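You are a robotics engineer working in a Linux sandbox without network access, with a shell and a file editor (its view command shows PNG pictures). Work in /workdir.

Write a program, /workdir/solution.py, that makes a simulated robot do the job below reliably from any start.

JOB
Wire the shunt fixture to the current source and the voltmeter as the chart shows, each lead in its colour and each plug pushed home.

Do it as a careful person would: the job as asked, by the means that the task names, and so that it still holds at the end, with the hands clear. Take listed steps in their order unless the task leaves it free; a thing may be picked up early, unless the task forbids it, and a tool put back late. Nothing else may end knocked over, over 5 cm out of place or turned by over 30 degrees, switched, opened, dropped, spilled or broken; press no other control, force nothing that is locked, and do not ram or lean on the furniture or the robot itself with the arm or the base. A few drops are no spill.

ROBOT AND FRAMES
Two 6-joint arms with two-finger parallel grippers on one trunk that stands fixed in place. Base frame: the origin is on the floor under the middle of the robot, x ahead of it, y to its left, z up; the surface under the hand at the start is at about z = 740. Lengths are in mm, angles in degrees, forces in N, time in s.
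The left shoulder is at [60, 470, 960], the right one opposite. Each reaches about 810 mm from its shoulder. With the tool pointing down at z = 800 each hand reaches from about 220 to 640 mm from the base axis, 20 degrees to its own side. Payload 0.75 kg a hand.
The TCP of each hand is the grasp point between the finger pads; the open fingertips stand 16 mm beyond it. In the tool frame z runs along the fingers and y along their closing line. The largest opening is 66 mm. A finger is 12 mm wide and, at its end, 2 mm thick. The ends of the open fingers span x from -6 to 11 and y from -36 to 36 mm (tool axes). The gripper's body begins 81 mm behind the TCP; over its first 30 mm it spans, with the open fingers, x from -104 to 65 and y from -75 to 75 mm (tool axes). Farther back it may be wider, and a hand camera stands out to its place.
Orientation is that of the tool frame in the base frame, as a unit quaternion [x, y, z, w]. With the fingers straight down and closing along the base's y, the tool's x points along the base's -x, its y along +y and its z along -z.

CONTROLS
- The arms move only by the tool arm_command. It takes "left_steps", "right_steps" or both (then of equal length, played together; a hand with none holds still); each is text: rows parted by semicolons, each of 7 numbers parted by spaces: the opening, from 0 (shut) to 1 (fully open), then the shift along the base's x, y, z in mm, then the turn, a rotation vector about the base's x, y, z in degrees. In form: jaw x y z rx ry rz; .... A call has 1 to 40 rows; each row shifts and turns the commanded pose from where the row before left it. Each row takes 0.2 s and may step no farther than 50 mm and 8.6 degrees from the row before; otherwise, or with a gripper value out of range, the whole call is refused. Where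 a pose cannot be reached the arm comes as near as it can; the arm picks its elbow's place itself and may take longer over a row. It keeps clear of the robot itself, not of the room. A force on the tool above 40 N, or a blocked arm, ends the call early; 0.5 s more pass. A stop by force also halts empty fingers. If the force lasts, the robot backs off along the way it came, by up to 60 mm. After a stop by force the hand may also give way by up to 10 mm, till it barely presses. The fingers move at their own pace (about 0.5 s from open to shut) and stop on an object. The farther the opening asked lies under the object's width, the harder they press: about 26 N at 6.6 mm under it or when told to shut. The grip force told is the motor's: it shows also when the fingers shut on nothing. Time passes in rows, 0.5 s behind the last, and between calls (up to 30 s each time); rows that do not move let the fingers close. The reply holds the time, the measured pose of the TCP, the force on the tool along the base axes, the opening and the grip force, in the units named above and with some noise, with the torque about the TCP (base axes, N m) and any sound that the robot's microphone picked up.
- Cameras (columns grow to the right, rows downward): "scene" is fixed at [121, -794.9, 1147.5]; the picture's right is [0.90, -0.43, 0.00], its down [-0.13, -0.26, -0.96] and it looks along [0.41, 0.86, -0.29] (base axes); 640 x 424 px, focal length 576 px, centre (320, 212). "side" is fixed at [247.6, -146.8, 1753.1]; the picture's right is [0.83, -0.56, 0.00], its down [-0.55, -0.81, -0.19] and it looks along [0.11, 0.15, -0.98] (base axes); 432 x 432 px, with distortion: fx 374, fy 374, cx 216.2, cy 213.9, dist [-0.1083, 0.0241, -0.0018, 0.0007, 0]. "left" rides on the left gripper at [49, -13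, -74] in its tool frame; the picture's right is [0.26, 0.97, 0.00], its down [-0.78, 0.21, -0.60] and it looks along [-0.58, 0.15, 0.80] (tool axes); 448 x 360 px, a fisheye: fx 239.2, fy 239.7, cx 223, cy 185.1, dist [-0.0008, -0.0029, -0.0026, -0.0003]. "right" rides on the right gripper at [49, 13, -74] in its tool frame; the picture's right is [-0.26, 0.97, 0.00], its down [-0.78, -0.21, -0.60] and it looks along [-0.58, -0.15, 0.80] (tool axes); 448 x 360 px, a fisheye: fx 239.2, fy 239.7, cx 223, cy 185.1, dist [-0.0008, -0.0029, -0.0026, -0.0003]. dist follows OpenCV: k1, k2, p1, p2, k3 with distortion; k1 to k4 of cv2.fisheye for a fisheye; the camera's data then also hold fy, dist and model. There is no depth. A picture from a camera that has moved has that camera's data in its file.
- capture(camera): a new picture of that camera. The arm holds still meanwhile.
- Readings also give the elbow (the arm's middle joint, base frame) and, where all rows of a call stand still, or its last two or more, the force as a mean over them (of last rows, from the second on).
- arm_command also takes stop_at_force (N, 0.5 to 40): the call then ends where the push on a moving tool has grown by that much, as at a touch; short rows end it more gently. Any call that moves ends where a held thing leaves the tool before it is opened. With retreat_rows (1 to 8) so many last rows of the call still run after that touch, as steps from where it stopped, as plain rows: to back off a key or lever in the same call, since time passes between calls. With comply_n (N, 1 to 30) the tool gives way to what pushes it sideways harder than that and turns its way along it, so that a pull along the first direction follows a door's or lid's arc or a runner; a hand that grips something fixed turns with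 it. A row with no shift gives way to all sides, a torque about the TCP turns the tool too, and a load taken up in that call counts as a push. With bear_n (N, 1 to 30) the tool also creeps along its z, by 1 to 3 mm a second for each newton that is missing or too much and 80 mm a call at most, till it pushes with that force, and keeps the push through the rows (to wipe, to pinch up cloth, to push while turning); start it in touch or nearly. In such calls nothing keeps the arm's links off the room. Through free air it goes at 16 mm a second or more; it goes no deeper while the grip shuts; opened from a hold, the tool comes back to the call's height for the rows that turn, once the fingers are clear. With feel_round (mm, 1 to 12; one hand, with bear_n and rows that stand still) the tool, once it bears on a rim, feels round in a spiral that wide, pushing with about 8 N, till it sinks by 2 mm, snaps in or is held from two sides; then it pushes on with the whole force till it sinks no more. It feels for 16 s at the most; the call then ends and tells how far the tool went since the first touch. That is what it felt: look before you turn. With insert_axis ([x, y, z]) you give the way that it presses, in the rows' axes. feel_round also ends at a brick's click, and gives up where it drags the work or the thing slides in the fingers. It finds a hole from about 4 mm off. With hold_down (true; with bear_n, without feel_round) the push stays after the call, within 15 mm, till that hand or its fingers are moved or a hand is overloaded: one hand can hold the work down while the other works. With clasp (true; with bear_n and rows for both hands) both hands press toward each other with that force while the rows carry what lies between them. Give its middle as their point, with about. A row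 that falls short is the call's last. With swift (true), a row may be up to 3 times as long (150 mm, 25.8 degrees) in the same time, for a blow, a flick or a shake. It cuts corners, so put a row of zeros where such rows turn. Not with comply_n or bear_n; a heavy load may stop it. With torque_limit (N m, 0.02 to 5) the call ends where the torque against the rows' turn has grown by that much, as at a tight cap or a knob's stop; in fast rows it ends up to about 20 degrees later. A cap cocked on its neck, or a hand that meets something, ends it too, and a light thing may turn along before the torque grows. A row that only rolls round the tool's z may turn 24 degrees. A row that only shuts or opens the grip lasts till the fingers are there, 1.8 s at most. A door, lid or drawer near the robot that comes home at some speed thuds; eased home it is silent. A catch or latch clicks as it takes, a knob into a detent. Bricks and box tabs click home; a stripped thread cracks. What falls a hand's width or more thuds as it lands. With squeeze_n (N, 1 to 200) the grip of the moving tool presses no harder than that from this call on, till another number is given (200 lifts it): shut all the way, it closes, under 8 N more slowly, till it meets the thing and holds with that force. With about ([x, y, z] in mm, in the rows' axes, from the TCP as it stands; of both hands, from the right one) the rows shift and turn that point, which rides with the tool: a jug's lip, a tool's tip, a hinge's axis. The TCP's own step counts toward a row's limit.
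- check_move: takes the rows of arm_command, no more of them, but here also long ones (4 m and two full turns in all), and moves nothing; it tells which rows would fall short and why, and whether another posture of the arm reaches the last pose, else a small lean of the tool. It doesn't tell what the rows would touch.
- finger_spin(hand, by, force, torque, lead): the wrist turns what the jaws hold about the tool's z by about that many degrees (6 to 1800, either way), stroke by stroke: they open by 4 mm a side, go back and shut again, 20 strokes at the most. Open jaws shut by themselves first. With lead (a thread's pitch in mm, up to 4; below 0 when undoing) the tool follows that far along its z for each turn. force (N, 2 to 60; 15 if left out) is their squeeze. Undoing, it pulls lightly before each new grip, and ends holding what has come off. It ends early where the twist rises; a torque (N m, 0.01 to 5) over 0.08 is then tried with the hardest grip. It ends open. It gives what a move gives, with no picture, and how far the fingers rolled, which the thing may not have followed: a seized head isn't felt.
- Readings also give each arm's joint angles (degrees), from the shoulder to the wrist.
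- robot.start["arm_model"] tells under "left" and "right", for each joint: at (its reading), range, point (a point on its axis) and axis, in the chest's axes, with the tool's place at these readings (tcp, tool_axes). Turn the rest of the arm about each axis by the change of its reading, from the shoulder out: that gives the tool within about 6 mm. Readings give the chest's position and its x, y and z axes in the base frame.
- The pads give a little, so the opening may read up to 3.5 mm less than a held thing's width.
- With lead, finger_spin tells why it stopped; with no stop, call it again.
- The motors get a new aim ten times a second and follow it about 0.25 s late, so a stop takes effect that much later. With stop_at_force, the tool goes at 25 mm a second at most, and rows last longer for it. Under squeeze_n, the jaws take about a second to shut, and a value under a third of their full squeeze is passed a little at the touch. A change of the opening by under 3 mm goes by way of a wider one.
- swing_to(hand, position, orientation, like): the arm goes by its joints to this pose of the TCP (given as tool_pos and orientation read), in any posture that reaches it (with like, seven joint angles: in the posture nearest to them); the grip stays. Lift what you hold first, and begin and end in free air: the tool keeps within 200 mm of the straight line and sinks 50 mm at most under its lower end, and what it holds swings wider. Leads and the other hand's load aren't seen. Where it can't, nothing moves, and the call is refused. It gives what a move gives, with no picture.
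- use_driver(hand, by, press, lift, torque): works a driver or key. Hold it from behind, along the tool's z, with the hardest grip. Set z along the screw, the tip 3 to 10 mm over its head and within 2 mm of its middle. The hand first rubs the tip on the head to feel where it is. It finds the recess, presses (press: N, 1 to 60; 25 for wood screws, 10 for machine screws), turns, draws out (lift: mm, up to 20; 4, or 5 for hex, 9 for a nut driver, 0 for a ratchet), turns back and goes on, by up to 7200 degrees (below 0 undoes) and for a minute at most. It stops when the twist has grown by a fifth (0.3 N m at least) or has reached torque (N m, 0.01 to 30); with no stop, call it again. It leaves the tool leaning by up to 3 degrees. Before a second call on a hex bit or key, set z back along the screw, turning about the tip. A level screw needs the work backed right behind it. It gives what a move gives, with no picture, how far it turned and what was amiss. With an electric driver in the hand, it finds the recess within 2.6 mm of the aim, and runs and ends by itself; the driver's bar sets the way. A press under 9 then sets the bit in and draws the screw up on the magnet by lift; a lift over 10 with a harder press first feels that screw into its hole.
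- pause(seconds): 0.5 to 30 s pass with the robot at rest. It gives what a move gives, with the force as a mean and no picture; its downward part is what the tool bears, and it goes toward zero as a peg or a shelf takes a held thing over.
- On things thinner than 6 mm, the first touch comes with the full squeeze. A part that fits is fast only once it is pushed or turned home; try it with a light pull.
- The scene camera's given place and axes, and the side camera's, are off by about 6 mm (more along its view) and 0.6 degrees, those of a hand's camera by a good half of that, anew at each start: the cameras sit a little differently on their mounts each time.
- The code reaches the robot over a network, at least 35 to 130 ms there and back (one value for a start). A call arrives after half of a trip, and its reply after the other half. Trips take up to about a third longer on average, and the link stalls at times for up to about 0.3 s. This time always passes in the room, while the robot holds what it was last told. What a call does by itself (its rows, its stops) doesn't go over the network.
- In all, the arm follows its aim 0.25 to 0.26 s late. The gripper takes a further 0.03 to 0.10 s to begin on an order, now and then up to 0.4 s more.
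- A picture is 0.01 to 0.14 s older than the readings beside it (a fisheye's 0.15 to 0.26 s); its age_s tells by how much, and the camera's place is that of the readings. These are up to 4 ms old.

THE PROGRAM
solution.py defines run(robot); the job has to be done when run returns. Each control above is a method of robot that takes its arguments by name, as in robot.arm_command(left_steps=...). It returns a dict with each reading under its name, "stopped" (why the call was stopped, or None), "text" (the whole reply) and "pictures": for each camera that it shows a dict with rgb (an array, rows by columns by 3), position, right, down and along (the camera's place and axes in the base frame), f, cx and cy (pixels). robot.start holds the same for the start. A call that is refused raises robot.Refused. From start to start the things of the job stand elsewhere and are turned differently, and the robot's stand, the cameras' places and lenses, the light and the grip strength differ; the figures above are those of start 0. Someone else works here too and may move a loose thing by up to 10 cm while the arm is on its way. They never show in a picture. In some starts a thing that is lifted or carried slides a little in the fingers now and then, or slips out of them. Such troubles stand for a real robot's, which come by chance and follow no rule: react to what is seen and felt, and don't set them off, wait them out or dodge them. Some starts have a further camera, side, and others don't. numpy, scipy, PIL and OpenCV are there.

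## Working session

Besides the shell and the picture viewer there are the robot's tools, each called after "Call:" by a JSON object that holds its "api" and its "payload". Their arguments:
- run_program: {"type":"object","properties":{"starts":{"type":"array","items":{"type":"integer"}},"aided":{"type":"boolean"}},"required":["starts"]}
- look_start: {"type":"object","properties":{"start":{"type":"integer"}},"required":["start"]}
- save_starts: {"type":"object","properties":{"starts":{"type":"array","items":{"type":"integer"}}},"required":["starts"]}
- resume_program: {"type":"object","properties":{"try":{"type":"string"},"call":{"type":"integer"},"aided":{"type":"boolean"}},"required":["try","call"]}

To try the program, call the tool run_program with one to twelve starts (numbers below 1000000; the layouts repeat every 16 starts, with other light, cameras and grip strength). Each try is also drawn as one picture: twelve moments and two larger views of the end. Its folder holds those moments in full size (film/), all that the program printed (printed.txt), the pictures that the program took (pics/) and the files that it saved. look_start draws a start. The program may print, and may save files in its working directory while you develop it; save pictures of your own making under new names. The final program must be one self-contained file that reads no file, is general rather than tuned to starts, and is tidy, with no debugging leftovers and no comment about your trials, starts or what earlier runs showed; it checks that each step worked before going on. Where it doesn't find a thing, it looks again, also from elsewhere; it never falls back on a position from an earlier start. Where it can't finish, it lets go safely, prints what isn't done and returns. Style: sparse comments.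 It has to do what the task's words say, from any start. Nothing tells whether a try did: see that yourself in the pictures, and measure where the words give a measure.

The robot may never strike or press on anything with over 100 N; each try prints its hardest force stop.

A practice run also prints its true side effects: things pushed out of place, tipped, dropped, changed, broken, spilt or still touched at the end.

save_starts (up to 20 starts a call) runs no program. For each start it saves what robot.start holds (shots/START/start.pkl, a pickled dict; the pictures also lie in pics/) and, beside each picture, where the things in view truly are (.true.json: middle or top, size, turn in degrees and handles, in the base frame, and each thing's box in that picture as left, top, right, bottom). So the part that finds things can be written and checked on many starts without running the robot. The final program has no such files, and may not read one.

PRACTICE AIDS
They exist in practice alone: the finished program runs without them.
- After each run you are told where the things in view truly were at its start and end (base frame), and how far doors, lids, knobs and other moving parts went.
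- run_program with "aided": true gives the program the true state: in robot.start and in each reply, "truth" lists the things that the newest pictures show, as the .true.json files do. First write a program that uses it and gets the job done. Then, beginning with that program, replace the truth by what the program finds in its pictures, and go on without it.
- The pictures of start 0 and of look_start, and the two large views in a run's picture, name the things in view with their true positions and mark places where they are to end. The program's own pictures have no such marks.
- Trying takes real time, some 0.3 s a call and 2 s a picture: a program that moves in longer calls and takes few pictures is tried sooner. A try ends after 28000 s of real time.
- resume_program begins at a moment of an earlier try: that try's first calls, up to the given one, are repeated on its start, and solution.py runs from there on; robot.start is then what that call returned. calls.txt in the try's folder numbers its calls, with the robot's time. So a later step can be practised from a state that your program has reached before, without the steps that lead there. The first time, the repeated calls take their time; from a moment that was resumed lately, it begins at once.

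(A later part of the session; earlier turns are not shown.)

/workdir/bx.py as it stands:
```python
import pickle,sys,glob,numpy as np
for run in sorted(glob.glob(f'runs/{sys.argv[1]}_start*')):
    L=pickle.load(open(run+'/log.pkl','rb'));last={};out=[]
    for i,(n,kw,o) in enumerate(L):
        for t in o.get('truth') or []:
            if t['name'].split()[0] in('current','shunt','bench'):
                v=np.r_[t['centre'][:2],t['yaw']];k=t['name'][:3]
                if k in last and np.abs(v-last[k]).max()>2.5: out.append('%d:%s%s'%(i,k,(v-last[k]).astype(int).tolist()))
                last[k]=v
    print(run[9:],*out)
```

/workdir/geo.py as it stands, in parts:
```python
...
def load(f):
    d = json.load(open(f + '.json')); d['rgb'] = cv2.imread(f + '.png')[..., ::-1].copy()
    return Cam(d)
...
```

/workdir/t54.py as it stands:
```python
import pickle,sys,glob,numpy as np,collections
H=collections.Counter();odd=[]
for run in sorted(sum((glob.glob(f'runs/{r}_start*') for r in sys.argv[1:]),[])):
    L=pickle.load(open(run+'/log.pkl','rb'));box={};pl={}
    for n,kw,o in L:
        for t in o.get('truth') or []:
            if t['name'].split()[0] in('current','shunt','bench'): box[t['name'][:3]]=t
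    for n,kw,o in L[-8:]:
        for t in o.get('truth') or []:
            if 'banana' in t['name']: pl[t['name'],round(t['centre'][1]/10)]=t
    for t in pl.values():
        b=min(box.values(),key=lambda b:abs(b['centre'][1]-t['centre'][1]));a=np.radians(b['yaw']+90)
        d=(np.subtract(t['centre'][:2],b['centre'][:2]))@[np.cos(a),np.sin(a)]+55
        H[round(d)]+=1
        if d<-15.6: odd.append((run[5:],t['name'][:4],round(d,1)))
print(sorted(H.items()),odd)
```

Call:
{"api": "run_program", "payload": {"starts": [6002,4002,6004,6012,6007,6014], "aided": true}}

```text
start 6002: the program ran to its end; ended at 1170 s after 736 calls; force stops 1, the hardest at 40 N; side effects: none; picture: runs/034_start6002/film.png
truly, at the start (base frame, mm): red patch lead middle [286.0, -66.0, 743.0]; red banana plug middle [403.0, -57.0, 746.0], turned -97.0 degrees; red banana plug middle [397.0, -104.0, 746.0], turned -97.0 degrees; black patch lead middle [318.0, 150.0, 743.0]; black banana plug middle [422.0, 210.0, 746.0], turned -67.0 degrees; black banana plug middle [432.0, 165.0, 746.0], turned -70.0 degrees; yellow patch lead middle [269.0, -153.0, 743.0]; yellow banana plug middle [385.0, -170.0, 746.0], turned -110.0 degrees; yellow banana plug middle [368.0, -215.0, 746.0], turned -110.0 degrees; blue patch lead middle [300.0, 63.0, 745.0]; blue banana plug middle [421.0, 71.0, 746.0], turned 97.0 degrees; blue banana plug middle [403.0, 43.0, 747.0], turned 70.0 degrees; bench voltmeter middle [543.0, -168.0, 787.0], turned -93.0 degrees; current source middle [553.0, 145.0, 787.0], turned -90.0 degrees; shunt fixture middle [553.0, -10.0, 797.0], turned -90.0 degrees; brass thumb nut middle [365.0, 287.0, 750.0], turned -90.0 degrees
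truly, at the end (base frame, mm): red patch lead middle [387.0, 42.0, 753.0]; red banana plug middle [484.0, 107.0, 776.0], turned -90.0 degrees; red banana plug middle [485.0, 46.0, 776.0], turned -90.0 degrees; black patch lead middle [384.0, 37.0, 760.0]; black banana plug middle [484.0, 145.0, 776.0], turned -90.0 degrees; black banana plug middle [485.0, -67.0, 776.0], turned -90.0 degrees; yellow patch lead middle [370.0, -54.0, 759.0]; yellow banana plug middle [485.0, 9.0, 775.0], turned -90.0 degrees; yellow banana plug middle [477.0, -126.0, 776.0], turned -94.0 degrees; blue patch lead middle [447.0, -39.0, 774.0]; blue banana plug middle [485.0, -29.0, 776.0], turned 90.0 degrees; blue banana plug middle [474.0, -163.0, 776.0], turned 86.0 degrees; brass thumb nut middle [365.0, 287.0, 750.0], turned -90.0 degrees; steel pillar middle [380.0, 340.0, 752.0], turned -90.0 degrees; brass thumb nut middle [420.0, 287.0, 750.0], turned -90.0 degrees; steel pillar middle [430.0, 340.0, 752.0], turned -90.0 degrees
Trying again: the right arm was stopped: stopped in row 5 (right hand): the arm was blocked; the commanded pose is now the measured one
Trying again: the left arm was stopped: stopped in row 4 (left hand): the force on the tool passed its limit at 40 N (the readings are from after the stop); the commanded pose is now the measured one
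All eight plugs are home.

start 4002: the program ran to its end; ended at 1035 s after 629 calls; force stops 0; side effects: none; picture: runs/034_start4002/film.png
truly, at the start (base frame, mm): red patch lead middle [286.0, -66.0, 743.0]; red banana plug middle [403.0, -57.0, 746.0], turned -97.0 degrees; red banana plug middle [397.0, -104.0, 746.0], turned -97.0 degrees; black patch lead middle [318.0, 150.0, 743.0]; black banana plug middle [422.0, 210.0, 746.0], turned -67.0 degrees; black banana plug middle [432.0, 165.0, 746.0], turned -70.0 degrees; yellow patch lead middle [269.0, -153.0, 743.0]; yellow banana plug middle [385.0, -170.0, 746.0], turned -110.0 degrees; yellow banana plug middle [368.0, -215.0, 746.0], turned -110.0 degrees; blue patch lead middle [300.0, 63.0, 745.0]; blue banana plug middle [421.0, 71.0, 746.0], turned 97.0 degrees; blue banana plug middle [403.0, 43.0, 747.0], turned 70.0 degrees; current source middle [553.0, 145.0, 787.0], turned -90.0 degrees; brass thumb nut middle [365.0, 287.0, 750.0], turned -90.0 degrees; brass thumb nut middle [420.0, 287.0, 750.0], turned -90.0 degrees; bench voltmeter middle [543.0, -168.0, 787.0], turned -93.0 degrees
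truly, at the end (base frame, mm): red patch lead middle [379.0, 55.0, 753.0]; red banana plug middle [484.0, 107.0, 776.0], turned -90.0 degrees; red banana plug middle [484.0, 47.0, 776.0], turned -90.0 degrees; black patch lead middle [383.0, 37.0, 760.0]; black banana plug middle [484.0, 145.0, 776.0], turned -90.0 degrees; black banana plug middle [484.0, -67.0, 776.0], turned -90.0 degrees; yellow patch lead middle [370.0, -54.0, 759.0]; yellow banana plug middle [484.0, 9.0, 776.0], turned -90.0 degrees; yellow banana plug middle [476.0, -126.0, 776.0], turned -93.0 degrees; blue patch lead middle [433.0, -43.0, 764.0]; blue banana plug middle [484.0, -29.0, 776.0], turned 90.0 degrees; blue banana plug middle [474.0, -164.0, 776.0], turned 86.0 degrees; brass thumb nut middle [365.0, 287.0, 750.0], turned -90.0 degrees; steel pillar middle [380.0, 340.0, 752.0], turned -90.0 degrees; brass thumb nut middle [420.0, 287.0, 750.0], turned -90.0 degrees; steel pillar middle [430.0, 340.0, 752.0], turned -90.0 degrees
All eight plugs are home.

start 6004: the program ran to its end; ended at 1023 s after 629 calls; force stops 0; side effects: none; picture: runs/034_start6004/film.png
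truly, at the start (base frame, mm): red patch lead middle [332.0, -68.0, 744.0]; red banana plug middle [448.0, -90.0, 746.0], turned -115.0 degrees; red banana plug middle [430.0, -131.0, 746.0], turned -113.0 degrees; black patch lead middle [314.0, 103.0, 743.0]; black banana plug middle [429.0, 126.0, 746.0], turned -91.0 degrees; black banana plug middle [428.0, 78.0, 746.0], turned -91.0 degrees; yellow patch lead middle [287.0, -204.0, 743.0]; yellow banana plug middle [404.0, -214.0, 746.0], turned -107.0 degrees; yellow banana plug middle [391.0, -260.0, 746.0], turned -107.0 degrees; blue patch lead middle [281.0, -70.0, 743.0]; blue banana plug middle [369.0, 8.0, 747.0], turned -62.0 degrees; blue banana plug middle [397.0, -38.0, 746.0], turned -64.0 degrees; bench voltmeter middle [553.0, -215.0, 787.0], turned -90.0 degrees; brass thumb nut middle [365.0, 237.0, 750.0], turned -90.0 degrees; current source middle [540.0, 97.0, 787.0], turned -88.0 degrees; brass thumb nut middle [420.0, 237.0, 750.0], turned -90.0 degrees
truly, at the end (base frame, mm): red patch lead middle [416.0, -40.0, 768.0]; red banana plug middle [473.0, 57.0, 776.0], turned -87.0 degrees; red banana plug middle [484.0, -5.0, 776.0], turned -89.0 degrees; black patch lead middle [379.0, -18.0, 760.0]; black banana plug middle [471.0, 95.0, 776.0], turned -88.0 degrees; black banana plug middle [486.0, -118.0, 776.0], turned -90.0 degrees; yellow patch lead middle [375.0, -108.0, 756.0]; yellow banana plug middle [485.0, -43.0, 776.0], turned -89.0 degrees; yellow banana plug middle [484.0, -177.0, 776.0], turned -90.0 degrees; blue patch lead middle [415.0, -136.0, 762.0]; blue banana plug middle [484.0, -215.0, 776.0], turned -91.0 degrees; blue banana plug middle [485.0, -80.0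, 776.0], turned -90.0 degrees; brass thumb nut middle [365.0, 237.0, 750.0], turned -90.0 degrees; steel pillar middle [380.0, 290.0, 752.0], turned -90.0 degrees; red test board middle [310.0, 360.0, 748.0], turned -94.0 degrees; white retaining cap middle [250.0, 389.0, 748.0], turned -90.0 degrees
All eight plugs are home.

start 6012: the program ran to its end; ended at 1278 s after 763 calls; force stops 0; side effects: sw red lead is still touched; sw black lead is still touched; sw blue lead is still touched; picture: runs/034_start6012/film.png
truly, at the start (base frame, mm): red patch lead middle [292.0, -50.0, 743.0]; red banana plug middle [409.0, -48.0, 746.0], turned -101.0 degrees; red banana plug middle [400.0, -95.0, 746.0], turned -101.0 degrees; black patch lead middle [315.0, 126.0, 743.0]; black banana plug middle [408.0, 200.0, 746.0], turned -63.0 degrees; black banana plug middle [428.0, 156.0, 746.0], turned -64.0 degrees; yellow patch lead middle [249.0, -176.0, 743.0]; yellow banana plug middle [363.0, -147.0, 746.0], turned -88.0 degrees; yellow banana plug middle [365.0, -195.0, 746.0], turned -88.0 degrees; blue patch lead middle [314.0, 3.0, 746.0]; blue banana plug middle [416.0, 52.0, 746.0], turned 120.0 degrees; blue banana plug middle [425.0, 26.0, 747.0], turned 99.0 degrees; bench voltmeter middle [567.0, -169.0, 787.0], turned -89.0 degrees; shunt fixture middle [553.0, -10.0, 797.0], turned -90.0 degrees; brass thumb nut middle [365.0, 287.0, 750.0], turned -90.0 degrees; brass thumb nut middle [420.0, 287.0, 750.0], turned -90.0 degrees
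truly, at the end (base frame, mm): red patch lead middle [371.0, 13.0, 752.0]; red banana plug middle [484.0, 107.0, 776.0], turned -90.0 degrees; red banana plug middle [462.0, -98.0, 748.0], turned -109.0 degrees; black patch lead middle [396.0, 17.0, 754.0]; black banana plug middle [484.0, 145.0, 776.0], turned -89.0 degrees; black banana plug middle [484.0, -68.0, 773.0], turned -87.0 degrees; yellow patch lead middle [381.0, -66.0, 759.0]; yellow banana plug middle [484.0, 9.0, 776.0], turned -89.0 degrees; yellow banana plug middle [498.0, -132.0, 776.0], turned -90.0 degrees; blue patch lead middle [409.0, -69.0, 756.0]; blue banana plug middle [498.0, -170.0, 776.0], turned 90.0 degrees; blue banana plug middle [484.0, -29.0, 776.0], turned 90.0 degrees; shunt fixture middle [553.0, -10.0, 797.0], turned -90.0 degrees; bench voltmeter middle [567.0, -169.0, 787.0], turned -90.0 degrees; brass thumb nut middle [365.0, 287.0, 750.0], turned -90.0 degrees; steel pillar middle [380.0, 340.0, 752.0], turned -90.0 degrees
Trying again: the blue lead is caught on the way
Trying again: the blue plug is not where it was, or out of reach
Trying again: there is no red plug in socket A
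Trying again: the red cable cannot be followed
Trying again: the red cable cannot be followed
Trying again: the red cable cannot be followed
Trying again: the red lead is caught on the way
the way')
<run_path>.Setback: the red lead is caught on the way

During handling of the above exception, another exception occurred:

Traceback (most recent call last):
  File "solution.py", line 1707, in run
    _run(_Logged(robot))
    ~~~~^^^^^^^^^^^^^^^^
  File "solution.py", line 1627, in run
    missing = Bench(robot).work()
  File "solution.py", line 1613, in work
    say('SETBACK', setback)  #D
    ~~~^^^^^^^^^^^^^^^^^^^^
  File "solution.py", line 1645, in say
    if len(_COUNT) == _CUT: raise RuntimeError('cut')
                            ^^^^^^^^^^^^^^^^^^^^^^^^^
RuntimeError: cut

start 6007: the program ran to its end; ended at 1034 s after 639 calls; force stops 0; side effects: none; picture: runs/034_start6007/film.png
truly, at the start (base frame, mm): red patch lead middle [324.0, -110.0, 743.0]; red banana plug middle [434.0, -69.0, 746.0], turned -81.0 degrees; red banana plug middle [442.0, -116.0, 746.0], turned -81.0 degrees; black patch lead middle [270.0, 154.0, 743.0]; black banana plug middle [377.0, 202.0, 746.0], turned -78.0 degrees; black banana plug middle [387.0, 155.0, 746.0], turned -78.0 degrees; yellow patch lead middle [363.0, -211.0, 743.0]; yellow banana plug middle [467.0, -156.0, 746.0], turned -74.0 degrees; yellow banana plug middle [480.0, -202.0, 746.0], turned -74.0 degrees; blue patch lead middle [302.0, 42.0, 743.0]; blue banana plug middle [419.0, 30.0, 746.0], turned -108.0 degrees; blue banana plug middle [404.0, -16.0, 746.0], turned -108.0 degrees; brass thumb nut middle [365.0, 287.0, 750.0], turned -90.0 degrees; brass thumb nut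 middle [420.0, 287.0, 750.0], turned -90.0 degrees; current source middle [537.0, 150.0, 787.0], turned -87.0 degrees; steel pillar middle [380.0, 340.0, 752.0], turned -90.0 degrees
truly, at the end (base frame, mm): red patch lead middle [366.0, 62.0, 757.0]; red banana plug middle [471.0, 108.0, 776.0], turned -87.0 degrees; red banana plug middle [485.0, 41.0, 776.0], turned -86.0 degrees; black patch lead middle [381.0, 27.0, 763.0]; black banana plug middle [468.0, 146.0, 776.0], turned -87.0 degrees; black banana plug middle [492.0, -72.0, 776.0], turned -87.0 degrees; yellow patch lead middle [393.0, -75.0, 758.0]; yellow banana plug middle [487.0, 3.0, 776.0], turned -86.0 degrees; yellow banana plug middle [517.0, -132.0, 776.0], turned -90.0 degrees; blue patch lead middle [394.0, -114.0, 760.0]; blue banana plug middle [490.0, -35.0, 776.0], turned -86.0 degrees; blue banana plug middle [517.0, -170.0, 776.0], turned -90.0 degrees; brass thumb nut middle [365.0, 287.0, 750.0], turned -90.0 degrees; steel pillar middle [380.0, 340.0, 752.0], turned -90.0 degrees; brass thumb nut middle [420.0, 287.0, 750.0], turned -90.0 degrees; steel pillar middle [430.0, 340.0, 752.0], turned -90.0 degrees
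All eight plugs are home.

start 6014: the program ran to its end; ended at 1053 s after 631 calls; force stops 0; side effects: none; picture: runs/034_start6014/film.png
truly, at the start (base frame, mm): red patch lead middle [285.0, -148.0, 743.0]; red banana plug middle [388.0, -92.0, 746.0], turned -73.0 degrees; red banana plug middle [402.0, -138.0, 746.0], turned -73.0 degrees; black patch lead middle [266.0, 88.0, 743.0]; black banana plug middle [370.0, 143.0, 746.0], turned -74.0 degrees; black banana plug middle [383.0, 96.0, 746.0], turned -74.0 degrees; yellow patch lead middle [283.0, -225.0, 743.0]; yellow banana plug middle [398.0, -203.0, 746.0], turned -91.0 degrees; yellow banana plug middle [397.0, -251.0, 746.0], turned -91.0 degrees; blue patch lead middle [328.0, 8.0, 743.0]; blue banana plug middle [446.0, 15.0, 746.0], turned -99.0 degrees; blue banana plug middle [439.0, -33.0, 746.0], turned -99.0 degrees; bench voltmeter middle [558.0, -220.0, 787.0], turned -95.0 degrees; brass thumb nut middle [365.0, 237.0, 750.0], turned -90.0 degrees; shunt fixture middle [553.0, -60.0, 797.0], turned -90.0 degrees; current source middle [553.0, 95.0, 787.0], turned -90.0 degrees
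truly, at the end (base frame, mm): red patch lead middle [395.0, -25.0, 759.0]; red banana plug middle [484.0, 57.0, 776.0], turned -89.0 degrees; red banana plug middle [486.0, -5.0, 776.0], turned -89.0 degrees; black patch lead middle [385.0, -15.0, 760.0]; black banana plug middle [484.0, 95.0, 776.0], turned -90.0 degrees; black banana plug middle [487.0, -119.0, 776.0], turned -90.0 degrees; yellow patch lead middle [379.0, -108.0, 759.0]; yellow banana plug middle [486.0, -43.0, 776.0], turned -89.0 degrees; yellow banana plug middle [493.0, -176.0, 776.0], turned -95.0 degrees; blue patch lead middle [406.0, -136.0, 760.0]; blue banana plug middle [487.0, -81.0, 776.0], turned -89.0 degrees; blue banana plug middle [489.0, -213.0, 776.0], turned -95.0 degrees; brass thumb nut middle [365.0, 237.0, 750.0], turned -90.0 degrees; steel pillar middle [380.0, 290.0, 752.0], turned -90.0 degrees; red test board middle [310.0, 360.0, 748.0], turned -94.0 degrees; brass thumb nut middle [420.0, 237.0, 750.0], turned -90.0 degrees
All eight plugs are home.
```

```bash
cd /workdir; for s in 6002 6012; do echo == $s; grep -n "PUSHING\|SETBACK\|snap" runs/034_start$s/out.txt | cut -c1-170; done; python3 bx.py 034; python3 t54.py 034
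```

```text
== 6002
41:81 PUSHING COM 0 right 0.0 {'right': 0.0}
45:85 heard snap
46:85 push 14 9.5 [12.71  0.02  0.18] T [-15.1   0.3  -1.1] yaw 0 tilt 92 box [543.0, -168.0] snap
75:132 PUSHING C 0 right 0.0 {'left': -10.0, 'right': 0.0}
89:147 PUSHING C 0 right 20.0 {'left': -10.0, 'right': 0.0}
99:164 PUSHING C 1 right 0.0 {'left': -12.0, 'right': 0.0}
110:184 PUSHING C 2 left -10.0 {'left': -10.0, 'right': 0.0}
113:187 heard snap
114:187 push 14 11 [14.01  0.49 -1.15] T [-14.    0.   -0.1] yaw -1 tilt 90 box [553.0, -10.0] snap
146:237 PUSHING PLUS 0 left 0.0 {'left': 0.0}
150:241 heard snap
151:241 push 14 9.5 [13.33  0.02  0.09] T [-15.    0.   -0.1] yaw -1 tilt 90 box [553.0, 145.0] snap
182:289 PUSHING A 0 right 18.0 {'left': 0.0, 'right': 18.0}
195:310 PUSHING A 1 left 0.0 {'left': 0.0, 'right': 18.0}
203:325 PUSHING A 2 left 0.0 {'left': 0.0, 'right': 18.0}
205:327 heard snap
206:327 push 14 9.5 [15.36 -0.51 -0.94] T [-14.    0.   -0.1] yaw 1 tilt 90 box [553.0, -10.0] snap
249:407 PUSHING D 0 right 0.0 {'right': 0.0}
254:412 heard snap
255:412 push 14 11 [14.5   0.33 -1.03] T [-14.    0.   -1.1] yaw 0 tilt 92 box [553.0, -10.0] snap
287:457 PUSHING MINUS 0 left 0.0 {'left': 0.0}
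291:461 heard snap
292:461 push 14 9.5 [14.01 -0.03 -0.13] T [-14.    0.   -1.1] yaw -1 tilt 92 box [553.0, 145.0] snap
323:509 PUSHING B 0 right 8.0 {'left': 0.0, 'right': 8.0}
336:533 PUSHING B 1 left 0.0 {'left': 0.0, 'right': 8.0}
347:553 PUSHING B 2 right 8.0 {'left': -2.0, 'right': 6.0}
351:560 SETBACK the right arm was stopped: stopped in row 5 (right hand): the arm was blocked; the commanded pose is now the measured one
378:602 PUSHING VOLTS 0 right 0.0 {'right': 0.0}
382:606 heard snap
383:606 push 14 9.5 [15.49  0.51 -1.36] T [-14.1   0.4  -0.1] yaw 0 tilt 91 box [543.0, -168.0] snap
405:641 PUSHING B 3 left 0.0 {'left': 0.0, 'right': 8.0}
410:649 SETBACK the left arm was stopped: stopped in row 4 (left hand): the force on the tool passed its limit at 40 N (the readings are from after the stop); the command
429:683 PUSHING B 4 left -2.0 {'left': 0.0, 'right': 8.0}
440:703 PUSHING B 5 right 6.0 {'left': -2.0, 'right': 6.0}
442:705 heard snap
443:705 push 14 9.5 [13.36  0.59 -1.12] T [-14.    0.   -1.1] yaw -1 tilt 92 box [554.0, -10.0] snap
== 6012
41:76 PUSHING PLUS 0 left 0.0 {'left': 0.0}
45:80 heard snap
46:80 push 14 9.5 [15.1   0.02 -0.19] T [-14.    0.   -0.1] yaw 0 tilt 90 box [553.0, 145.0] snap
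75:124 PUSHING A 0 left 0.0 {'left': 0.0, 'right': 16.0}
85:141 PUSHING A 1 left 0.0 {'left': 0.0, 'right': 16.0}
97:161 PUSHING A 2 right 16.0 {'left': 0.0, 'right': 16.0}
99:163 heard snap
100:163 push 14 9.5 [13.98 -0.95 -0.36] T [-15.    0.   -1.1] yaw 0 tilt 91 box [553.0, -10.0] snap
117:194 SETBACK the blue lead is caught on the way
139:240 SETBACK the blue plug is not where it was, or out of reach
179:312 PUSHING D 0 right 0.0 {'right': 0.0}
183:316 heard snap
184:316 push 14 9.5 [14.91 -0.47 -0.63] T [-14.    0.   -0.1] yaw 0 tilt 90 box [553.0, -10.0] snap
215:360 PUSHING MINUS 0 left 0.0 {'left': 0.0}
219:364 heard snap
220:364 push 14 9.5 [14.05 -0.19 -0.68] T [-15.    0.   -0.1] yaw -1 tilt 90 box [553.0, 145.0] snap
251:411 PUSHING C 0 left -12.0 {'left': -12.0, 'right': 0.0}
264:433 PUSHING C 1 right 0.0 {'left': -12.0, 'right': 0.0}
275:452 PUSHING C 2 left -12.0 {'left': -12.0, 'right': 0.0}
279:456 heard snap
280:456 push 14 12.5 [14.38 -1.03 -1.  ] T [-14.    0.   -1.1] yaw -2 tilt 93 box [553.0, -10.0] snap
325:537 PUSHING COM 0 right 0.0 {'right': 0.0}
329:541 heard snap
330:541 push 14 9.5 [15.67 -0.52 -0.59] T [-14.    0.2  -0.1] yaw -1 tilt 90 box [567.0, -169.0] snap
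360:593 PUSHING B 0 right 6.0 {'left': -2.0, 'right': 4.0}
370:610 PUSHING B 1 right 4.0 {'left': -2.0, 'right': 6.0}
382:630 PUSHING B 2 left -2.0 {'left': -2.0, 'right': 4.0}
385:633 heard snap
386:633 push 14 11 [14.81 -0.79  1.74] T [-14.   -1.   -0.1] yaw 2 tilt 91 box [553.0, -10.0] snap
417:676 PUSHING VOLTS 0 right 4.0 {'right': 4.0}
421:680 heard snap
422:680 push 14 9.5 [15.73 -0.49 -0.46] T [-13.3   0.2   0.9] yaw 0 tilt 89 box [567.0, -169.0] snap
442:708 SETBACK there is no red plug in socket A
448:718 SETBACK the red cable cannot be followed
454:727 SETBACK the red cable cannot be followed
459:736 SETBACK the red cable cannot be followed
472:763 SETBACK the red lead is caught on the way
499:    say('SETBACK', setback)  #D
start4002
start6002
start6004
start6007 534:shu[3, -1, 2]
start6012
start6014
[(-52, 1), (-50, 1), (-28, 1), (-15, 3), (-14, 39), (-13, 5)] [('034_start6012', 'red ', np.float64(-28.0)), ('034_start6012', 'red ', np.float64(-52.0)), ('034_start6012', 'red ', np.float64(-50.0))]
```

View /workdir/runs/034_start6012/film.png

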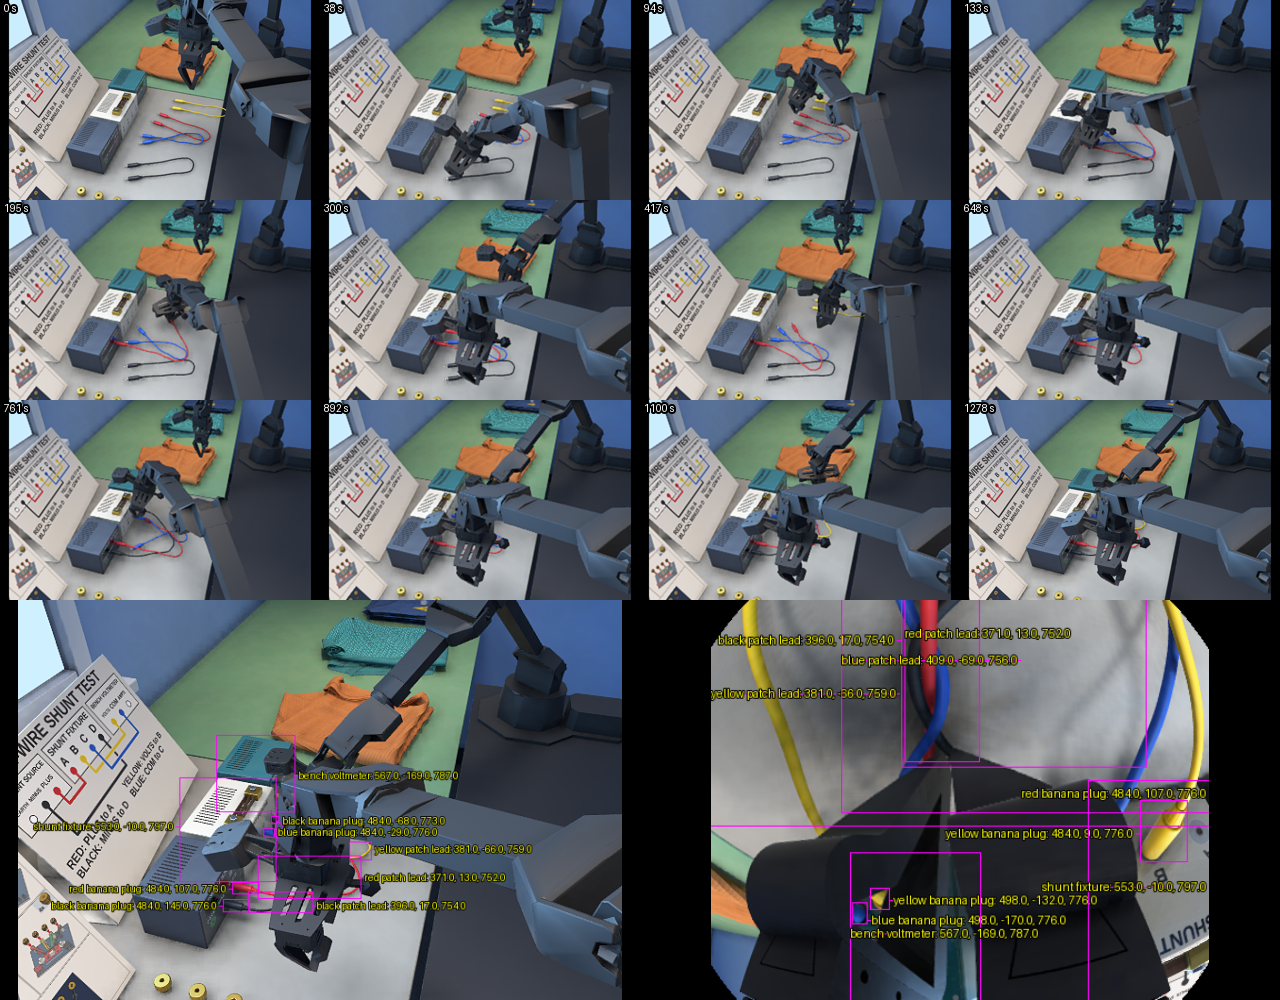

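```bash
cd /workdir; cp solution.py solution_test_034.py; cp solution_final_031.py solution.py; cp -r src src_v14; cp src_v13/* src/ 2>/dev/null; diff -r src src_v13; python3 - <<'E'
import pickle
L=pickle.load(open('runs/034_start6012/log.pkl','rb'))
last=None
for i,(n,kw,o) in enumerate(L):
    if 160<=i<=245:
        r=[(t['name'][:4],t.get('middle')) for t in o.get('truth') or [] if 'plug' in t['name'] and t['name'][:3] in('red','blu')]
        f=[o.get(s+'_wrist_force') for s in('left','right')]
        if r and r!=last: print(i,round(o.get('t',0)),n,r); last=r
        elif 184<=i<=200: print(i,round(o.get('t',0) or 0),n,o.get('left_tool_pos'),o.get('right_tool_pos'),f,(o.get('stopped') or '')[:60])
E
sed -n 100,140p runs/034_start6012/out.txt | cut -c1-200
```

```text
160 277 arm_command [('red ', None), ('red ', None), ('blue', None), ('blue', None)]
184 324 arm_command [415.4, 53.2, 799.2] [301.8, -272.7, 943.6] [[7.5, -10.8, -5.2], [-1.4, -0.8, 0.3]] 
185 325 arm_command [422.2, 54.6, 789.1] [301.8, -272.7, 943.5] [[-1.2, 0.5, 3.0], [-1.1, -0.4, 1.2]] 
186 327 arm_command [425.0, 59.7, 773.8] [301.8, -272.7, 943.5] [[-3.1, 3.2, 3.2], [-0.6, -1.3, 0.5]] 
187 328 arm_command [425.0, 59.7, 773.7] [301.8, -272.7, 943.5] [[-2.7, 3.1, 3.6], [-1.3, -0.9, 0.4]] 
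188 330 arm_command [429.7, 61.2, 758.1] [301.8, -272.7, 943.4] [[-10.2, 10.9, 10.7], [-0.9, 0.0, 1.0]] 
189 331 arm_command [429.5, 61.6, 758.1] [301.8, -272.7, 943.4] [[-1.6, 1.0, 4.0], [-1.3, -1.3, 0.5]] 
190 332 arm_command [429.6, 61.0, 758.1] [301.8, -272.7, 943.3] [[0.7, 0.0, 1.9], [-1.0, 0.5, 0.1]] 
191 334 arm_command [429.6, 60.9, 759.8] [301.8, -272.7, 943.3] [[7.3, -11.1, -5.3], [-1.1, -0.7, 1.5]] 
192 336 arm_command [427.3, 62.7, 765.7] [301.8, -272.7, 943.3] [[15.3, -12.4, -6.2], [-1.2, -0.5, 0.1]] 
193 337 arm_command [419.9, 56.1, 760.2] [301.8, -272.7, 943.2] [[-4.2, 8.5, 2.4], [-1.7, 0.1, 1.1]] 
194 339 arm_command [425.3, 53.3, 758.1] [301.8, -272.7, 943.2] [[-0.2, -3.3, 3.6], [-1.2, -1.0, 0.6]] 
195 341 arm_command [425.2, 52.5, 758.4] [301.9, -272.7, 943.2] [[1.1, -2.9, -0.1], [-0.9, -0.3, 0.4]] 
196 343 arm_command [426.2, 54.5, 780.8] [301.9, -272.7, 943.2] [[6.8, -9.1, -4.7], [-0.7, -1.3, 0.9]] 
197 345 arm_command [425.3, 55.5, 810.8] [301.9, -272.7, 943.2] [[1.0, -1.9, -5.9], [-0.8, -0.9, 1.4]] 
198 346 arm_command [425.8, 54.6, 840.0] [301.9, -272.7, 943.1] [[1.6, -3.4, -4.3], [-0.6, -0.8, 0.4]] 
199 349 arm_command [324.0, 147.8, 932.9] [301.9, -272.7, 943.1] [[5.3, -7.4, -0.5], [-0.5, -1.5, 0.4]] 
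200 0 capture None None [None, None] 
163 push 14 9.5 [13.98 -0.95 -0.36] T [-15.    0.   -1.1] yaw 0 tilt 91 box [553.0, -10.0] snap
164 bottom [15.06 -0.97 -0.56] T [-14.    0.   -1.1] yaw 1 tilt 92 box [553.0, -10.0]
170 sight SHUNT FIXTURE 0.94 0.94 [-0.08  0.13  0.  ] -0.0
170 check A [ 0.5  -0.47 -0.09  0.62 -0.19] 0.83 T [-14.    0.   -0.1] yaw 1 tilt 90 box [553.0, -10.0]
171 MOVE miss [ 1.64  1.64 13.12]
173 sight BENCH VOLTMETER 0.9 0.9 [-0.17 -0.06  0.  ] 0.0
175 sight SHUNT FIXTURE 0.93 0.93 [-0.63 -1.    0.  ] -0.1
179 sight CURRENT SOURCE 0.89 0.89 [-0.49 -0.6   0.  ] 0.1
179 loose blu(449,2,-34 q0.97) blu(458,60,15 q0.63) yel(357,-151,2 q0.95) yel(359,-200,0 q0.91) bla(405,195,27 q0.84) bla(424,150,26 q0.83) bla-extra(324,-319,-179 q0.16 FALSE) bla-extra(411,-328,-13 
179 plan C(ll 13.4) COM(rr 0.1) D(lr 2.6) MINUS(ll 0.1) B(rr 6.7) VOLTS(rr 1.2)
179 ===== C [457.92  60.34 745.65  15.29  -2.58] left left
182 hover [457.92  60.34 745.65  15.29  -2.58] 0 [[447.36, 2.66, 747.54, -36.48, 1.29, 0.73], [459.22, 60.96, 745.93, 17.15, 0.21, 0.67]]
182 grasp cost 3.04 yaw 17/17 back 31 roll 0.0 room 7.4 7.4 pitch 0 landing None
186 over [-0.63  1.23 -0.34]
188 down [-4.    0.16  0.93] 14.2
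190 grip [-4.12 -0.04  0.93] 1.9
192 SNAG [4, 18]
194 SETBACK the blue lead is caught on the way
200 sight CURRENT SOURCE 0.89 0.89 [0.53 0.48 0.  ] 0.3
202 sight SHUNT FIXTURE 0.92 0.92 [-0.19  0.73  0.  ] 0.1
206 sight BENCH VOLTMETER 0.91 0.91 [-0.15 -0.23  0.  ] -0.2
206 loose blu(449,4,-31 q0.96) blu(455,53,13 q0.76) yel(356,-150,-0 q0.97) yel(359,-199,1 q0.93) bla(424,152,26 q0.87) bla(406,195,25 q0.86) bla-extra(337,-320,-179 q0.22 FALSE) bla-extra(424,-331,-15
206 plan C(ll 16.0) COM(rr 0.1) D(lr 2.6) MINUS(ll 0.1) B(rr 6.7) VOLTS(rr 1.3)
206 ===== C [454.8   53.27 745.61  12.71  -3.45] left left
210 hover [454.8   53.27 745.61  12.71  -3.45] 0 [[448.75, 2.7, 746.93, -33.57, -0.76, 0.77], [454.49, 53.02, 746.42, 15.2, -0.26, 0.44]]
210 grasp cost 4.48 yaw 23/15 back 56 roll 0.0 room 7.4 3.4 pitch 0 landing None
214 over [ 2.14 -3.    2.82]
217 down [-0.36 -5.54  4.74] 11.2
219 grip [-1.05 -5.32  5.14] 1.1
222 grip [-4.74 -0.74  9.54] 1.6
225 heard pop
226 carry [0, 19, 2, 2]
227 spot [370.     0.   745.93   8.58   0.  ] -0.82 [393.06  35.37 745.93  23.58   0.  ]
229 carry [3, 4]
232 lay [370.     0.   745.93   8.58   0.  ] 0.0 [-0.6   0.96  0.63] 1.6
240 hover [370.     0.   745.93   8.58   0.  ] 0 [[452.5, 48.89, 745.74, -171.45, 0.75, 0.58], [447.3, 4.95, 745.72, 148.05, -1.13, 0.52]]
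240 hover [447.3    4.95 745.72 148.05  -1.13] 0 []
240 hover [447.3    4.95 745.72 148.05  -1.13] 35 []
240 hover [447.3    4.95 745.72 148.05  -1.13] -35 []
240 SETBACK the blue plug is not where it was, or out of reach
243 sight CURRENT SOURCE 0.89 0.89 [-0.24  0.86  0.  ] -0.3
```

```bash
cd /workdir; sed -n '/def secure/,$p' solution_final_031.py; wc solution_final_031.py; grep -n "open(\|truth\|pickle\|say(" solution_final_031.py
```

```text
    def secure(self, name):
        """Make sure that a socket holds its plug and that it is home."""
        box, rolls = self.box_of[name], self.socket_rolls(name)
        arm = self.arm if self.arm in rolls else min(rolls, key=lambda other: abs(rolls[other]), default=self.arm)
        while True:
            out = self.check(arm, name)
            if out is None:
                self.wired.discard(name)
                raise Setback(f'there is no {COLOUR[name]} plug in socket {name}')
            if out < (2.3 if self.snapped[name] else min(.4 * self.reseats[name], 1.2)):
                return
            if self.reseats[name] + 1 == len(SLANTS) or not rolls:
                raise Setback(f'the plug in socket {name} does not go home')
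            self.reseats[name] += 1
            arm = min(rolls, key=lambda other: abs(rolls[other]) + 6 * (other is not arm))
            if arm is not self.arm:
                out = self.check(arm, name) or out
            self.use(arm)
            p, R = hand_pose(self.home(name) - out * box.axes[:, 0], box.yaw, rolls[arm], GRASP)
            arm.heard = ''
            self.grasp(arm, p, R, 22, GRASP[0])
            self.held, self.checked = GRASP, set()
            try:
                self.push(name, box.socket(name), rolls[arm], PUSH[2:])
            finally:
                self.release(name)

    def put_down(self, plug=None, at_free_spot=True):
        """Lay what is held close to where it is, and tell the place; plug is where it lay."""
        arm = self.arm
        p, R = arm.pose
        if p[0] > self.front - 70:
            arm.move(np.r_[self.front - 80, p[1:]], R)
        centre, axis = self.plug_in_hand()
        spot = np.r_[centre[:2], LYING, bearing(axis), 0]
        if at_free_spot:
            spot = self.free_spot(spot if plug is None else plug, arm, arm, spot)
        self.lay(spot)
        return spot

    def recover(self):
        """Lay down what is in the hand, then lift the hand and draw it back from the instruments."""
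        arm = self.arm
        for at_free_spot in (True, False):
            if self.held is not None and arm.gap > LEAD_GAP[0] and arm.pose[0][2] > TABLE + 32:
                with contextlib.suppress(Setback):
                    self.put_down(at_free_spot=at_free_spot)
        with contextlib.suppress(Setback):
            if arm.opening < 40:
                self.let_go(max(arm.opening, 19))
        with contextlib.suppress(Setback):
            p, R = arm.pose
            arm.move(np.array([min(p[0], self.front - 70), p[1], max(p[2], TABLE + 100)]), R)

    def wire_next(self):
        plugs = self.loose_plugs()
        for name in (MATE[other] for other in sorted(self.wired) if MATE[other] not in self.wired):
            stranded = name not in plugs or not any(self.stance(arm, plugs[name]) for arm in self.arms)
            stubborn = self.attempts[name] > 3 * self.fished[name] + 2
            if (stranded or stubborn) and (self.fished[name] < 3 or len(plugs) < 2):
                self.socket = name
                return self.fish(name, plugs.get(name))
        name, picker, setter = self.choose(plugs)
        plug, self.socket = plugs[name], name
        self.attempts[name] += 1
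        for _ in range(5):
            if not self.pick(picker, plug, COLOUR[name]):
                plug = self.put_down(plug)
            elif picker is setter:
                return self.plug_in(name)
            else:
                plug, picker = self.free_spot(plug, picker, setter), setter
                self.lay(plug)
        raise Setback(f'the {COLOUR[name]} plug cannot be got free')

    def check_all(self):
        """Go along the sockets until every plug is found home with none touched since."""
        while unchecked := self.wired - self.checked:
            name = min(unchecked, key=lambda name: self.home(name)[1])
            self.secure(name)
            self.checked.add(name)

    def work(self):
        """Wire and check everything; give the sockets that are not done."""
        most, fruitless = 0, 0
        while fruitless < 14:
            most, fruitless = (len(self.wired), 0) if len(self.wired) > most else (most, fruitless + 1)
            try:
                if not self.prepared:
                    self.prepare()
                elif len(self.wired) < len(COLOUR):
                    self.checked.clear()
                    self.wire_next()
                else:
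                    self.check_all()
                    break
            except (Setback, ValueError) as setback:
                print('Trying again:', setback)
                self.recover()
        done = set(self.checked)
        for name in sorted(self.wired - done):
            with contextlib.suppress(Setback):
                self.secure(name)
                done.add(name)
        for arm in self.arms:
            with contextlib.suppress(Setback):
                self.park(arm)
        return [name for name in COLOUR if name not in done]


def run(robot):
    missing = Bench(robot).work()
    print('Not done: ' + ', '.join(f'the {COLOUR[name]} plug in {name}' for name in missing) if missing
          else 'All eight plugs are home.')
 1584 10468 82631 solution_final_031.py
```

```bash
cd /workdir; grep -n "heard\|'pop'\|snap" solution_final_031.py; echo; ls -d runs/*/ | wc -l; ls runs/*/out.txt | wc -l; grep -H "heard.*pop" runs/*/out.txt | cut -c1-80; echo; grep -l "there is no .* plug in socket" runs/*/printed.txt | while read f; do echo $f $(tail -1 $f | cut -c1-80); done; grep -il "pop" runs/03[013]*/calls.txt; sed -n '/def check(/,/def secure/p' solution_final_031.py; sed -n '/def prepare/,/^    def [a-z_]*(self/p' solution_final_031.py
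```

```text
681:        self.offset, self.strain, self.opening, self.heard = np.zeros(6), np.zeros(6), OPEN, ''
716:        self.heard += reply.get('heard') or ''
849:        self.attempts, self.snags, self.fished, self.snapped, self.reseats = (collections.Counter() for _ in range(5))
1419:        """Press the plug in until it snaps or the box gives way; tell whether the pin went in."""
1425:            if 'snap' in arm.heard or reached > 15.7 or missed:
1427:        if 'snap' in arm.heard:
1430:        return 'snap' in arm.heard or not missed
1434:        self.snapped[name] = 'snap' in self.arm.heard
1440:            aimed, arm.heard = self.approach(name), ''
1480:            if out < (2.3 if self.snapped[name] else min(.4 * self.reseats[name], 1.2)):
1490:            arm.heard = ''

228
164
runs/016_start20/out.txt:469 heard pop
runs/016_start23/out.txt:627 heard pop
runs/016_start9/out.txt:225 heard pop
runs/027_start15/out.txt:83 heard pop
runs/027_start15/out.txt:203 heard pop
runs/027_start15/out.txt:217 heard pop
runs/027_start15/out.txt:232 heard pop
runs/027_start15/out.txt:329 heard pop
runs/027_start15/out.txt:342 heard pop
runs/027_start15/out.txt:361 heard pop
runs/027_start15/out.txt:416 heard pop
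runs/027_start15/out.txt:429 heard pop
runs/027_start15/out.txt:444 heard pop
runs/027_start18/out.txt:79 heard pop
runs/027_start18/out.txt:94 heard pop
runs/027_start18/out.txt:121 heard pop
runs/027_start18/out.txt:142 heard pop
runs/027_start18/out.txt:184 heard pop
runs/027_start18/out.txt:262 heard pop
runs/027_start18/out.txt:278 heard pop
runs/027_start18/out.txt:337 heard pop
runs/027_start18/out.txt:351 heard pop
runs/027_start18/out.txt:439 heard pop
runs/027_start3/out.txt:83 heard pop
runs/027_start3/out.txt:97 heard pop
runs/027_start3/out.txt:109 heard pop
runs/027_start3/out.txt:181 heard pop
runs/027_start3/out.txt:194 heard pop
runs/027_start3/out.txt:281 heard pop
runs/027_start3/out.txt:323 heard pop
runs/027_start3/out.txt:382 heard pop
runs/027_start3000/out.txt:118 heard pop
runs/027_start3000/out.txt:197 heard pop
runs/027_start3000/out.txt:261 heard pop
runs/027_start3000/out.txt:277 heard pop
runs/027_start3000/out.txt:294 heard pop
runs/027_start3013/out.txt:119 heard pop
runs/027_start3013/out.txt:162 heard pop
runs/027_start3013/out.txt:177 heard pop
runs/027_start3013/out.txt:256 heard pop
runs/027_start3013/out.txt:271 heard pop
runs/027_start3013/out.txt:419 heard pop
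runs/027_start3013/out.txt:492 heard pop
runs/027_start3021/out.txt:164 heard pop
runs/027_start3021/out.txt:341 heard pop
runs/027_start3042/out.txt:81 heard pop
runs/027_start3042/out.txt:96 heard pop
runs/027_start3042/out.txt:110 heard pop
runs/027_start3042/out.txt:123 heard pop
runs/027_start3042/out.txt:135 heard pop
runs/027_start3042/out.txt:150 heard pop
runs/027_start3042/out.txt:162 heard pop
runs/027_start3042/out.txt:176 heard pop
runs/027_start3042/out.txt:189 heard pop
runs/027_start3042/out.txt:298 heard pop
runs/027_start3042/out.txt:311 heard pop
runs/027_start3042/out.txt:366 heard pop
runs/027_start3042/out.txt:436 heard pop
runs/027_start3044/out.txt:93 heard pop
runs/027_start3044/out.txt:108 heard pop
runs/027_start3044/out.txt:123 heard pop
runs/027_start3044/out.txt:226 heard pop
runs/027_start8/out.txt:82 heard pop
runs/027_start8/out.txt:99 heard pop
runs/027_start8/out.txt:111 heard pop
runs/027_start8/out.txt:130 heard pop
runs/027_start8/out.txt:244 heard pop
runs/027_start8/out.txt:376 heard pop
runs/027_start8/out.txt:414 heard pop
runs/027_start8/out.txt:496 heard pop
runs/027_start8/out.txt:556 heard pop
runs/027_start9/out.txt:83 heard pop
runs/027_start9/out.txt:94 heard pop
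runs/027_start9/out.txt:109 heard pop
runs/027_start9/out.txt:121 heard pop
runs/027_start9/out.txt:137 heard pop
runs/027_start9/out.txt:152 heard pop
runs/027_start9/out.txt:178 heard pop
runs/027_start9/out.txt:191 heard pop
runs/027_start9/out.txt:231 heard pop
runs/027_start9/out.txt:244 heard pop
runs/027_start9/out.txt:389 heard pop
runs/027_start9/out.txt:449 heard pop
runs/027_start9/out.txt:508 heard pop
runs/027_start9/out.txt:539 heard pop
runs/028_start15/out.txt:81 heard pop
runs/028_start15/out.txt:112 heard pop
runs/028_start15/out.txt:154 heard pop
runs/028_start15/out.txt:272 heard pop
runs/028_start15/out.txt:357 heard pop
runs/028_start18/out.txt:82 heard pop
runs/028_start18/out.txt:94 heard pop
runs/028_start18/out.txt:106 heard pop
runs/028_start18/out.txt:126 heard pop
runs/028_start18/out.txt:154 heard pop
runs/028_start18/out.txt:167 heard pop
runs/028_start18/out.txt:194 heard pop
runs/028_start18/out.txt:294 heard pop
runs/028_start18/out.txt:319 heard pop
runs/028_start18/out.txt:363 heard pop
runs/028_start18/out.txt:405 heard pop
runs/028_start3/out.txt:86 heard pop
runs/028_start3/out.txt:99 heard pop
runs/028_start3/out.txt:111 heard pop
runs/028_start3/out.txt:124 heard pop
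runs/028_start3/out.txt:148 heard pop
runs/028_start3/out.txt:220 heard pop
runs/028_start3/out.txt:249 heard pop
runs/028_start3/out.txt:320 heard pop
runs/028_start3/out.txt:333 heard pop
runs/028_start3/out.txt:430 heard pop
runs/028_start3/out.txt:442 heard pop
runs/028_start3000/out.txt:84 heard pop
runs/028_start3000/out.txt:117 heard pop
runs/028_start3000/out.txt:130 heard pop
runs/028_start3000/out.txt:146 heard pop
runs/028_start3000/out.txt:161 heard pop
runs/028_start3000/out.txt:190 heard pop
runs/028_start3000/out.txt:303 heard pop
runs/028_start3000/out.txt:322 heard pop
runs/028_start3000/out.txt:337 heard pop
runs/028_start3000/out.txt:353 heard pop
runs/028_start3000/out.txt:370 heard pop
runs/028_start3000/out.txt:400 heard pop
runs/028_start3000/out.txt:445 heard pop
runs/028_start3013/out.txt:76 heard pop
runs/028_start3013/out.txt:89 heard pop
runs/028_start3013/out.txt:117 heard pop
runs/028_start3013/out.txt:129 heard pop
runs/028_start3021/out.txt:119 heard pop
runs/028_start3021/out.txt:135 heard pop
runs/028_start3021/out.txt:268 heard pop
runs/028_start3042/out.txt:82 heard pop
runs/028_start3042/out.txt:119 heard pop
runs/028_start3042/out.txt:131 heard pop
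runs/028_start3042/out.txt:156 heard pop
runs/028_start3042/out.txt:182 heard pop
runs/028_start3042/out.txt:196 heard pop
runs/028_start3042/out.txt:282 heard pop
runs/028_start3042/out.txt:319 heard pop
runs/028_start3042/out.txt:331 heard pop
runs/028_start3042/out.txt:369 heard pop
runs/028_start3042/out.txt:399 heard pop
runs/028_start8/out.txt:81 heard pop
runs/028_start8/out.txt:94 heard pop
runs/028_start8/out.txt:144 heard pop
runs/028_start8/out.txt:160 heard pop
runs/028_start8/out.txt:281 heard pop
runs/028_start8/out.txt:299 heard pop
runs/028_start8/out.txt:365 heard pop
runs/028_start9/out.txt:79 heard pop
runs/028_start9/out.txt:104 heard pop
runs/028_start9/out.txt:117 heard pop
runs/028_start9/out.txt:130 heard pop
runs/028_start9/out.txt:142 heard pop
runs/028_start9/out.txt:156 heard pop
runs/028_start9/out.txt:168 heard pop
runs/028_start9/out.txt:180 heard pop
runs/028_start9/out.txt:193 heard pop
runs/028_start9/out.txt:266 heard pop
runs/028_start9/out.txt:279 heard pop
runs/028_start9/out.txt:307 heard pop
runs/028_start9/out.txt:350 heard pop
runs/028_start9/out.txt:395 heard pop
runs/034_start6012/out.txt:225 heard pop

runs/013_start9/printed.txt Not done: the red plug in PLUS
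runs/016_start20/printed.txt All eight plugs are home.
runs/016_start23/printed.txt All eight plugs are home.
runs/022_start2004/printed.txt Not done: the black plug in MINUS
runs/034_start6012/printed.txt
    def check(self, arm, name):
        """How far a plug stands out of its socket, or None if it is not to be seen there.

        A black plug does not show against a dark front, so only its outline against the table counts.
        """
        box = self.box_of[name]
        for aside in (0, 14, -14):
            centre = self.home(name) + box.axes @ [-12 - abs(aside), aside, 48]
            roll = self.roll_for(arm, centre, box.yaw, GRASP)
            seen = roll is not None and self.sight(box, self.view(arm, *hand_pose(centre, box.yaw, roll, GRASP)))
            if seen:
                alike = [(box.solid() - box.origin) @ box.axes] * (box.meter and COLOUR[name] == 'black')
                finder = PlugFinder(seen.without(alike, 1), COLOUR[name])
                home = np.array([-SEATED, box.sockets[name], SOCKET_HEIGHT, 0, 0])
                x = finder.search(home, lattice(np.arange(-12, 2.1, .5), [-.5, 0, .5], [0], [0], [0]))
                x, quality = finder.refine(x, home, (10, .4, .2, 1, .5))
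                if quality > .3:
                    return home[0] - x[0]
        return None

    def secure(self, name):
    def prepare(self):
        """Calibrate each hand's camera on its fingers, then the arms on the instruments' fronts."""
        for arm in self.arms:
            self.park(arm)
        for arm in self.arms:
            nominal = arm.mount
            for x, y, pitch in ((290, 60, -30), (300, 150, -22), (330, 0, -35), (290, 60, -15)):
                self.view(arm, [x, y * arm.sign, TABLE + 90], tool_axes(pitch))
                nominal.rgb = arm.mount.rgb
                arm.mount, quality = fit_mount(nominal, arm.gap)
                if quality > .85:
                    break
        sightings, missing = [], list(self.boxes)
        for y in (-150, 0, 150, 75, -75, 225, -225):
            camera = self.overview(320, y)
            seen, match, box = max(((*box.search(camera, (-7, 0, 7), (-6, 0, 6)), box) for box in missing),
                                   key=second)
            box.place(camera, seen)
            if match > .8 and all(np.linalg.norm(box.origin - other.origin) > 100 for _, _, other, _ in sightings):
                sightings.append((self.arm, self.arm.q, box, seen))
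                missing.remove(box)
            if not missing:
                break
        else:
            raise Setback('an instrument was not found')
        ordered = sorted(self.boxes, key=lambda box: box.origin[1])
        for arm in self.arms:
            for box in ordered[::-arm.sign][:2]:
                for back, across, height, yaw, roll in ((95, 35, 70, -10, 0), (120, -25, 85, 10, -10)):
                    p = box.origin + box.axes @ [-back, across * arm.sign, height]
                    R = tool_axes(28, box.yaw + yaw * arm.sign, roll * arm.sign)
                    if not self.fits(arm, p, R):
                        continue
                    camera = self.view(arm, p, R)
                    seen, match = box.align(box.relative(camera), 15, 6)
                    if match < .85:
                        seen, match = box.search(camera, box.yaw + np.array([-7, 0, 7]), (-6, 0, 6))
                    if match > .85:
                        sightings.append((arm, arm.q, box, box.align(seen, 30, 10, blurs=[.7])[0]))
                        calibrate(self.arms, self.boxes, sightings)
        self.prepared = True

    def wired_plugs(self):
```

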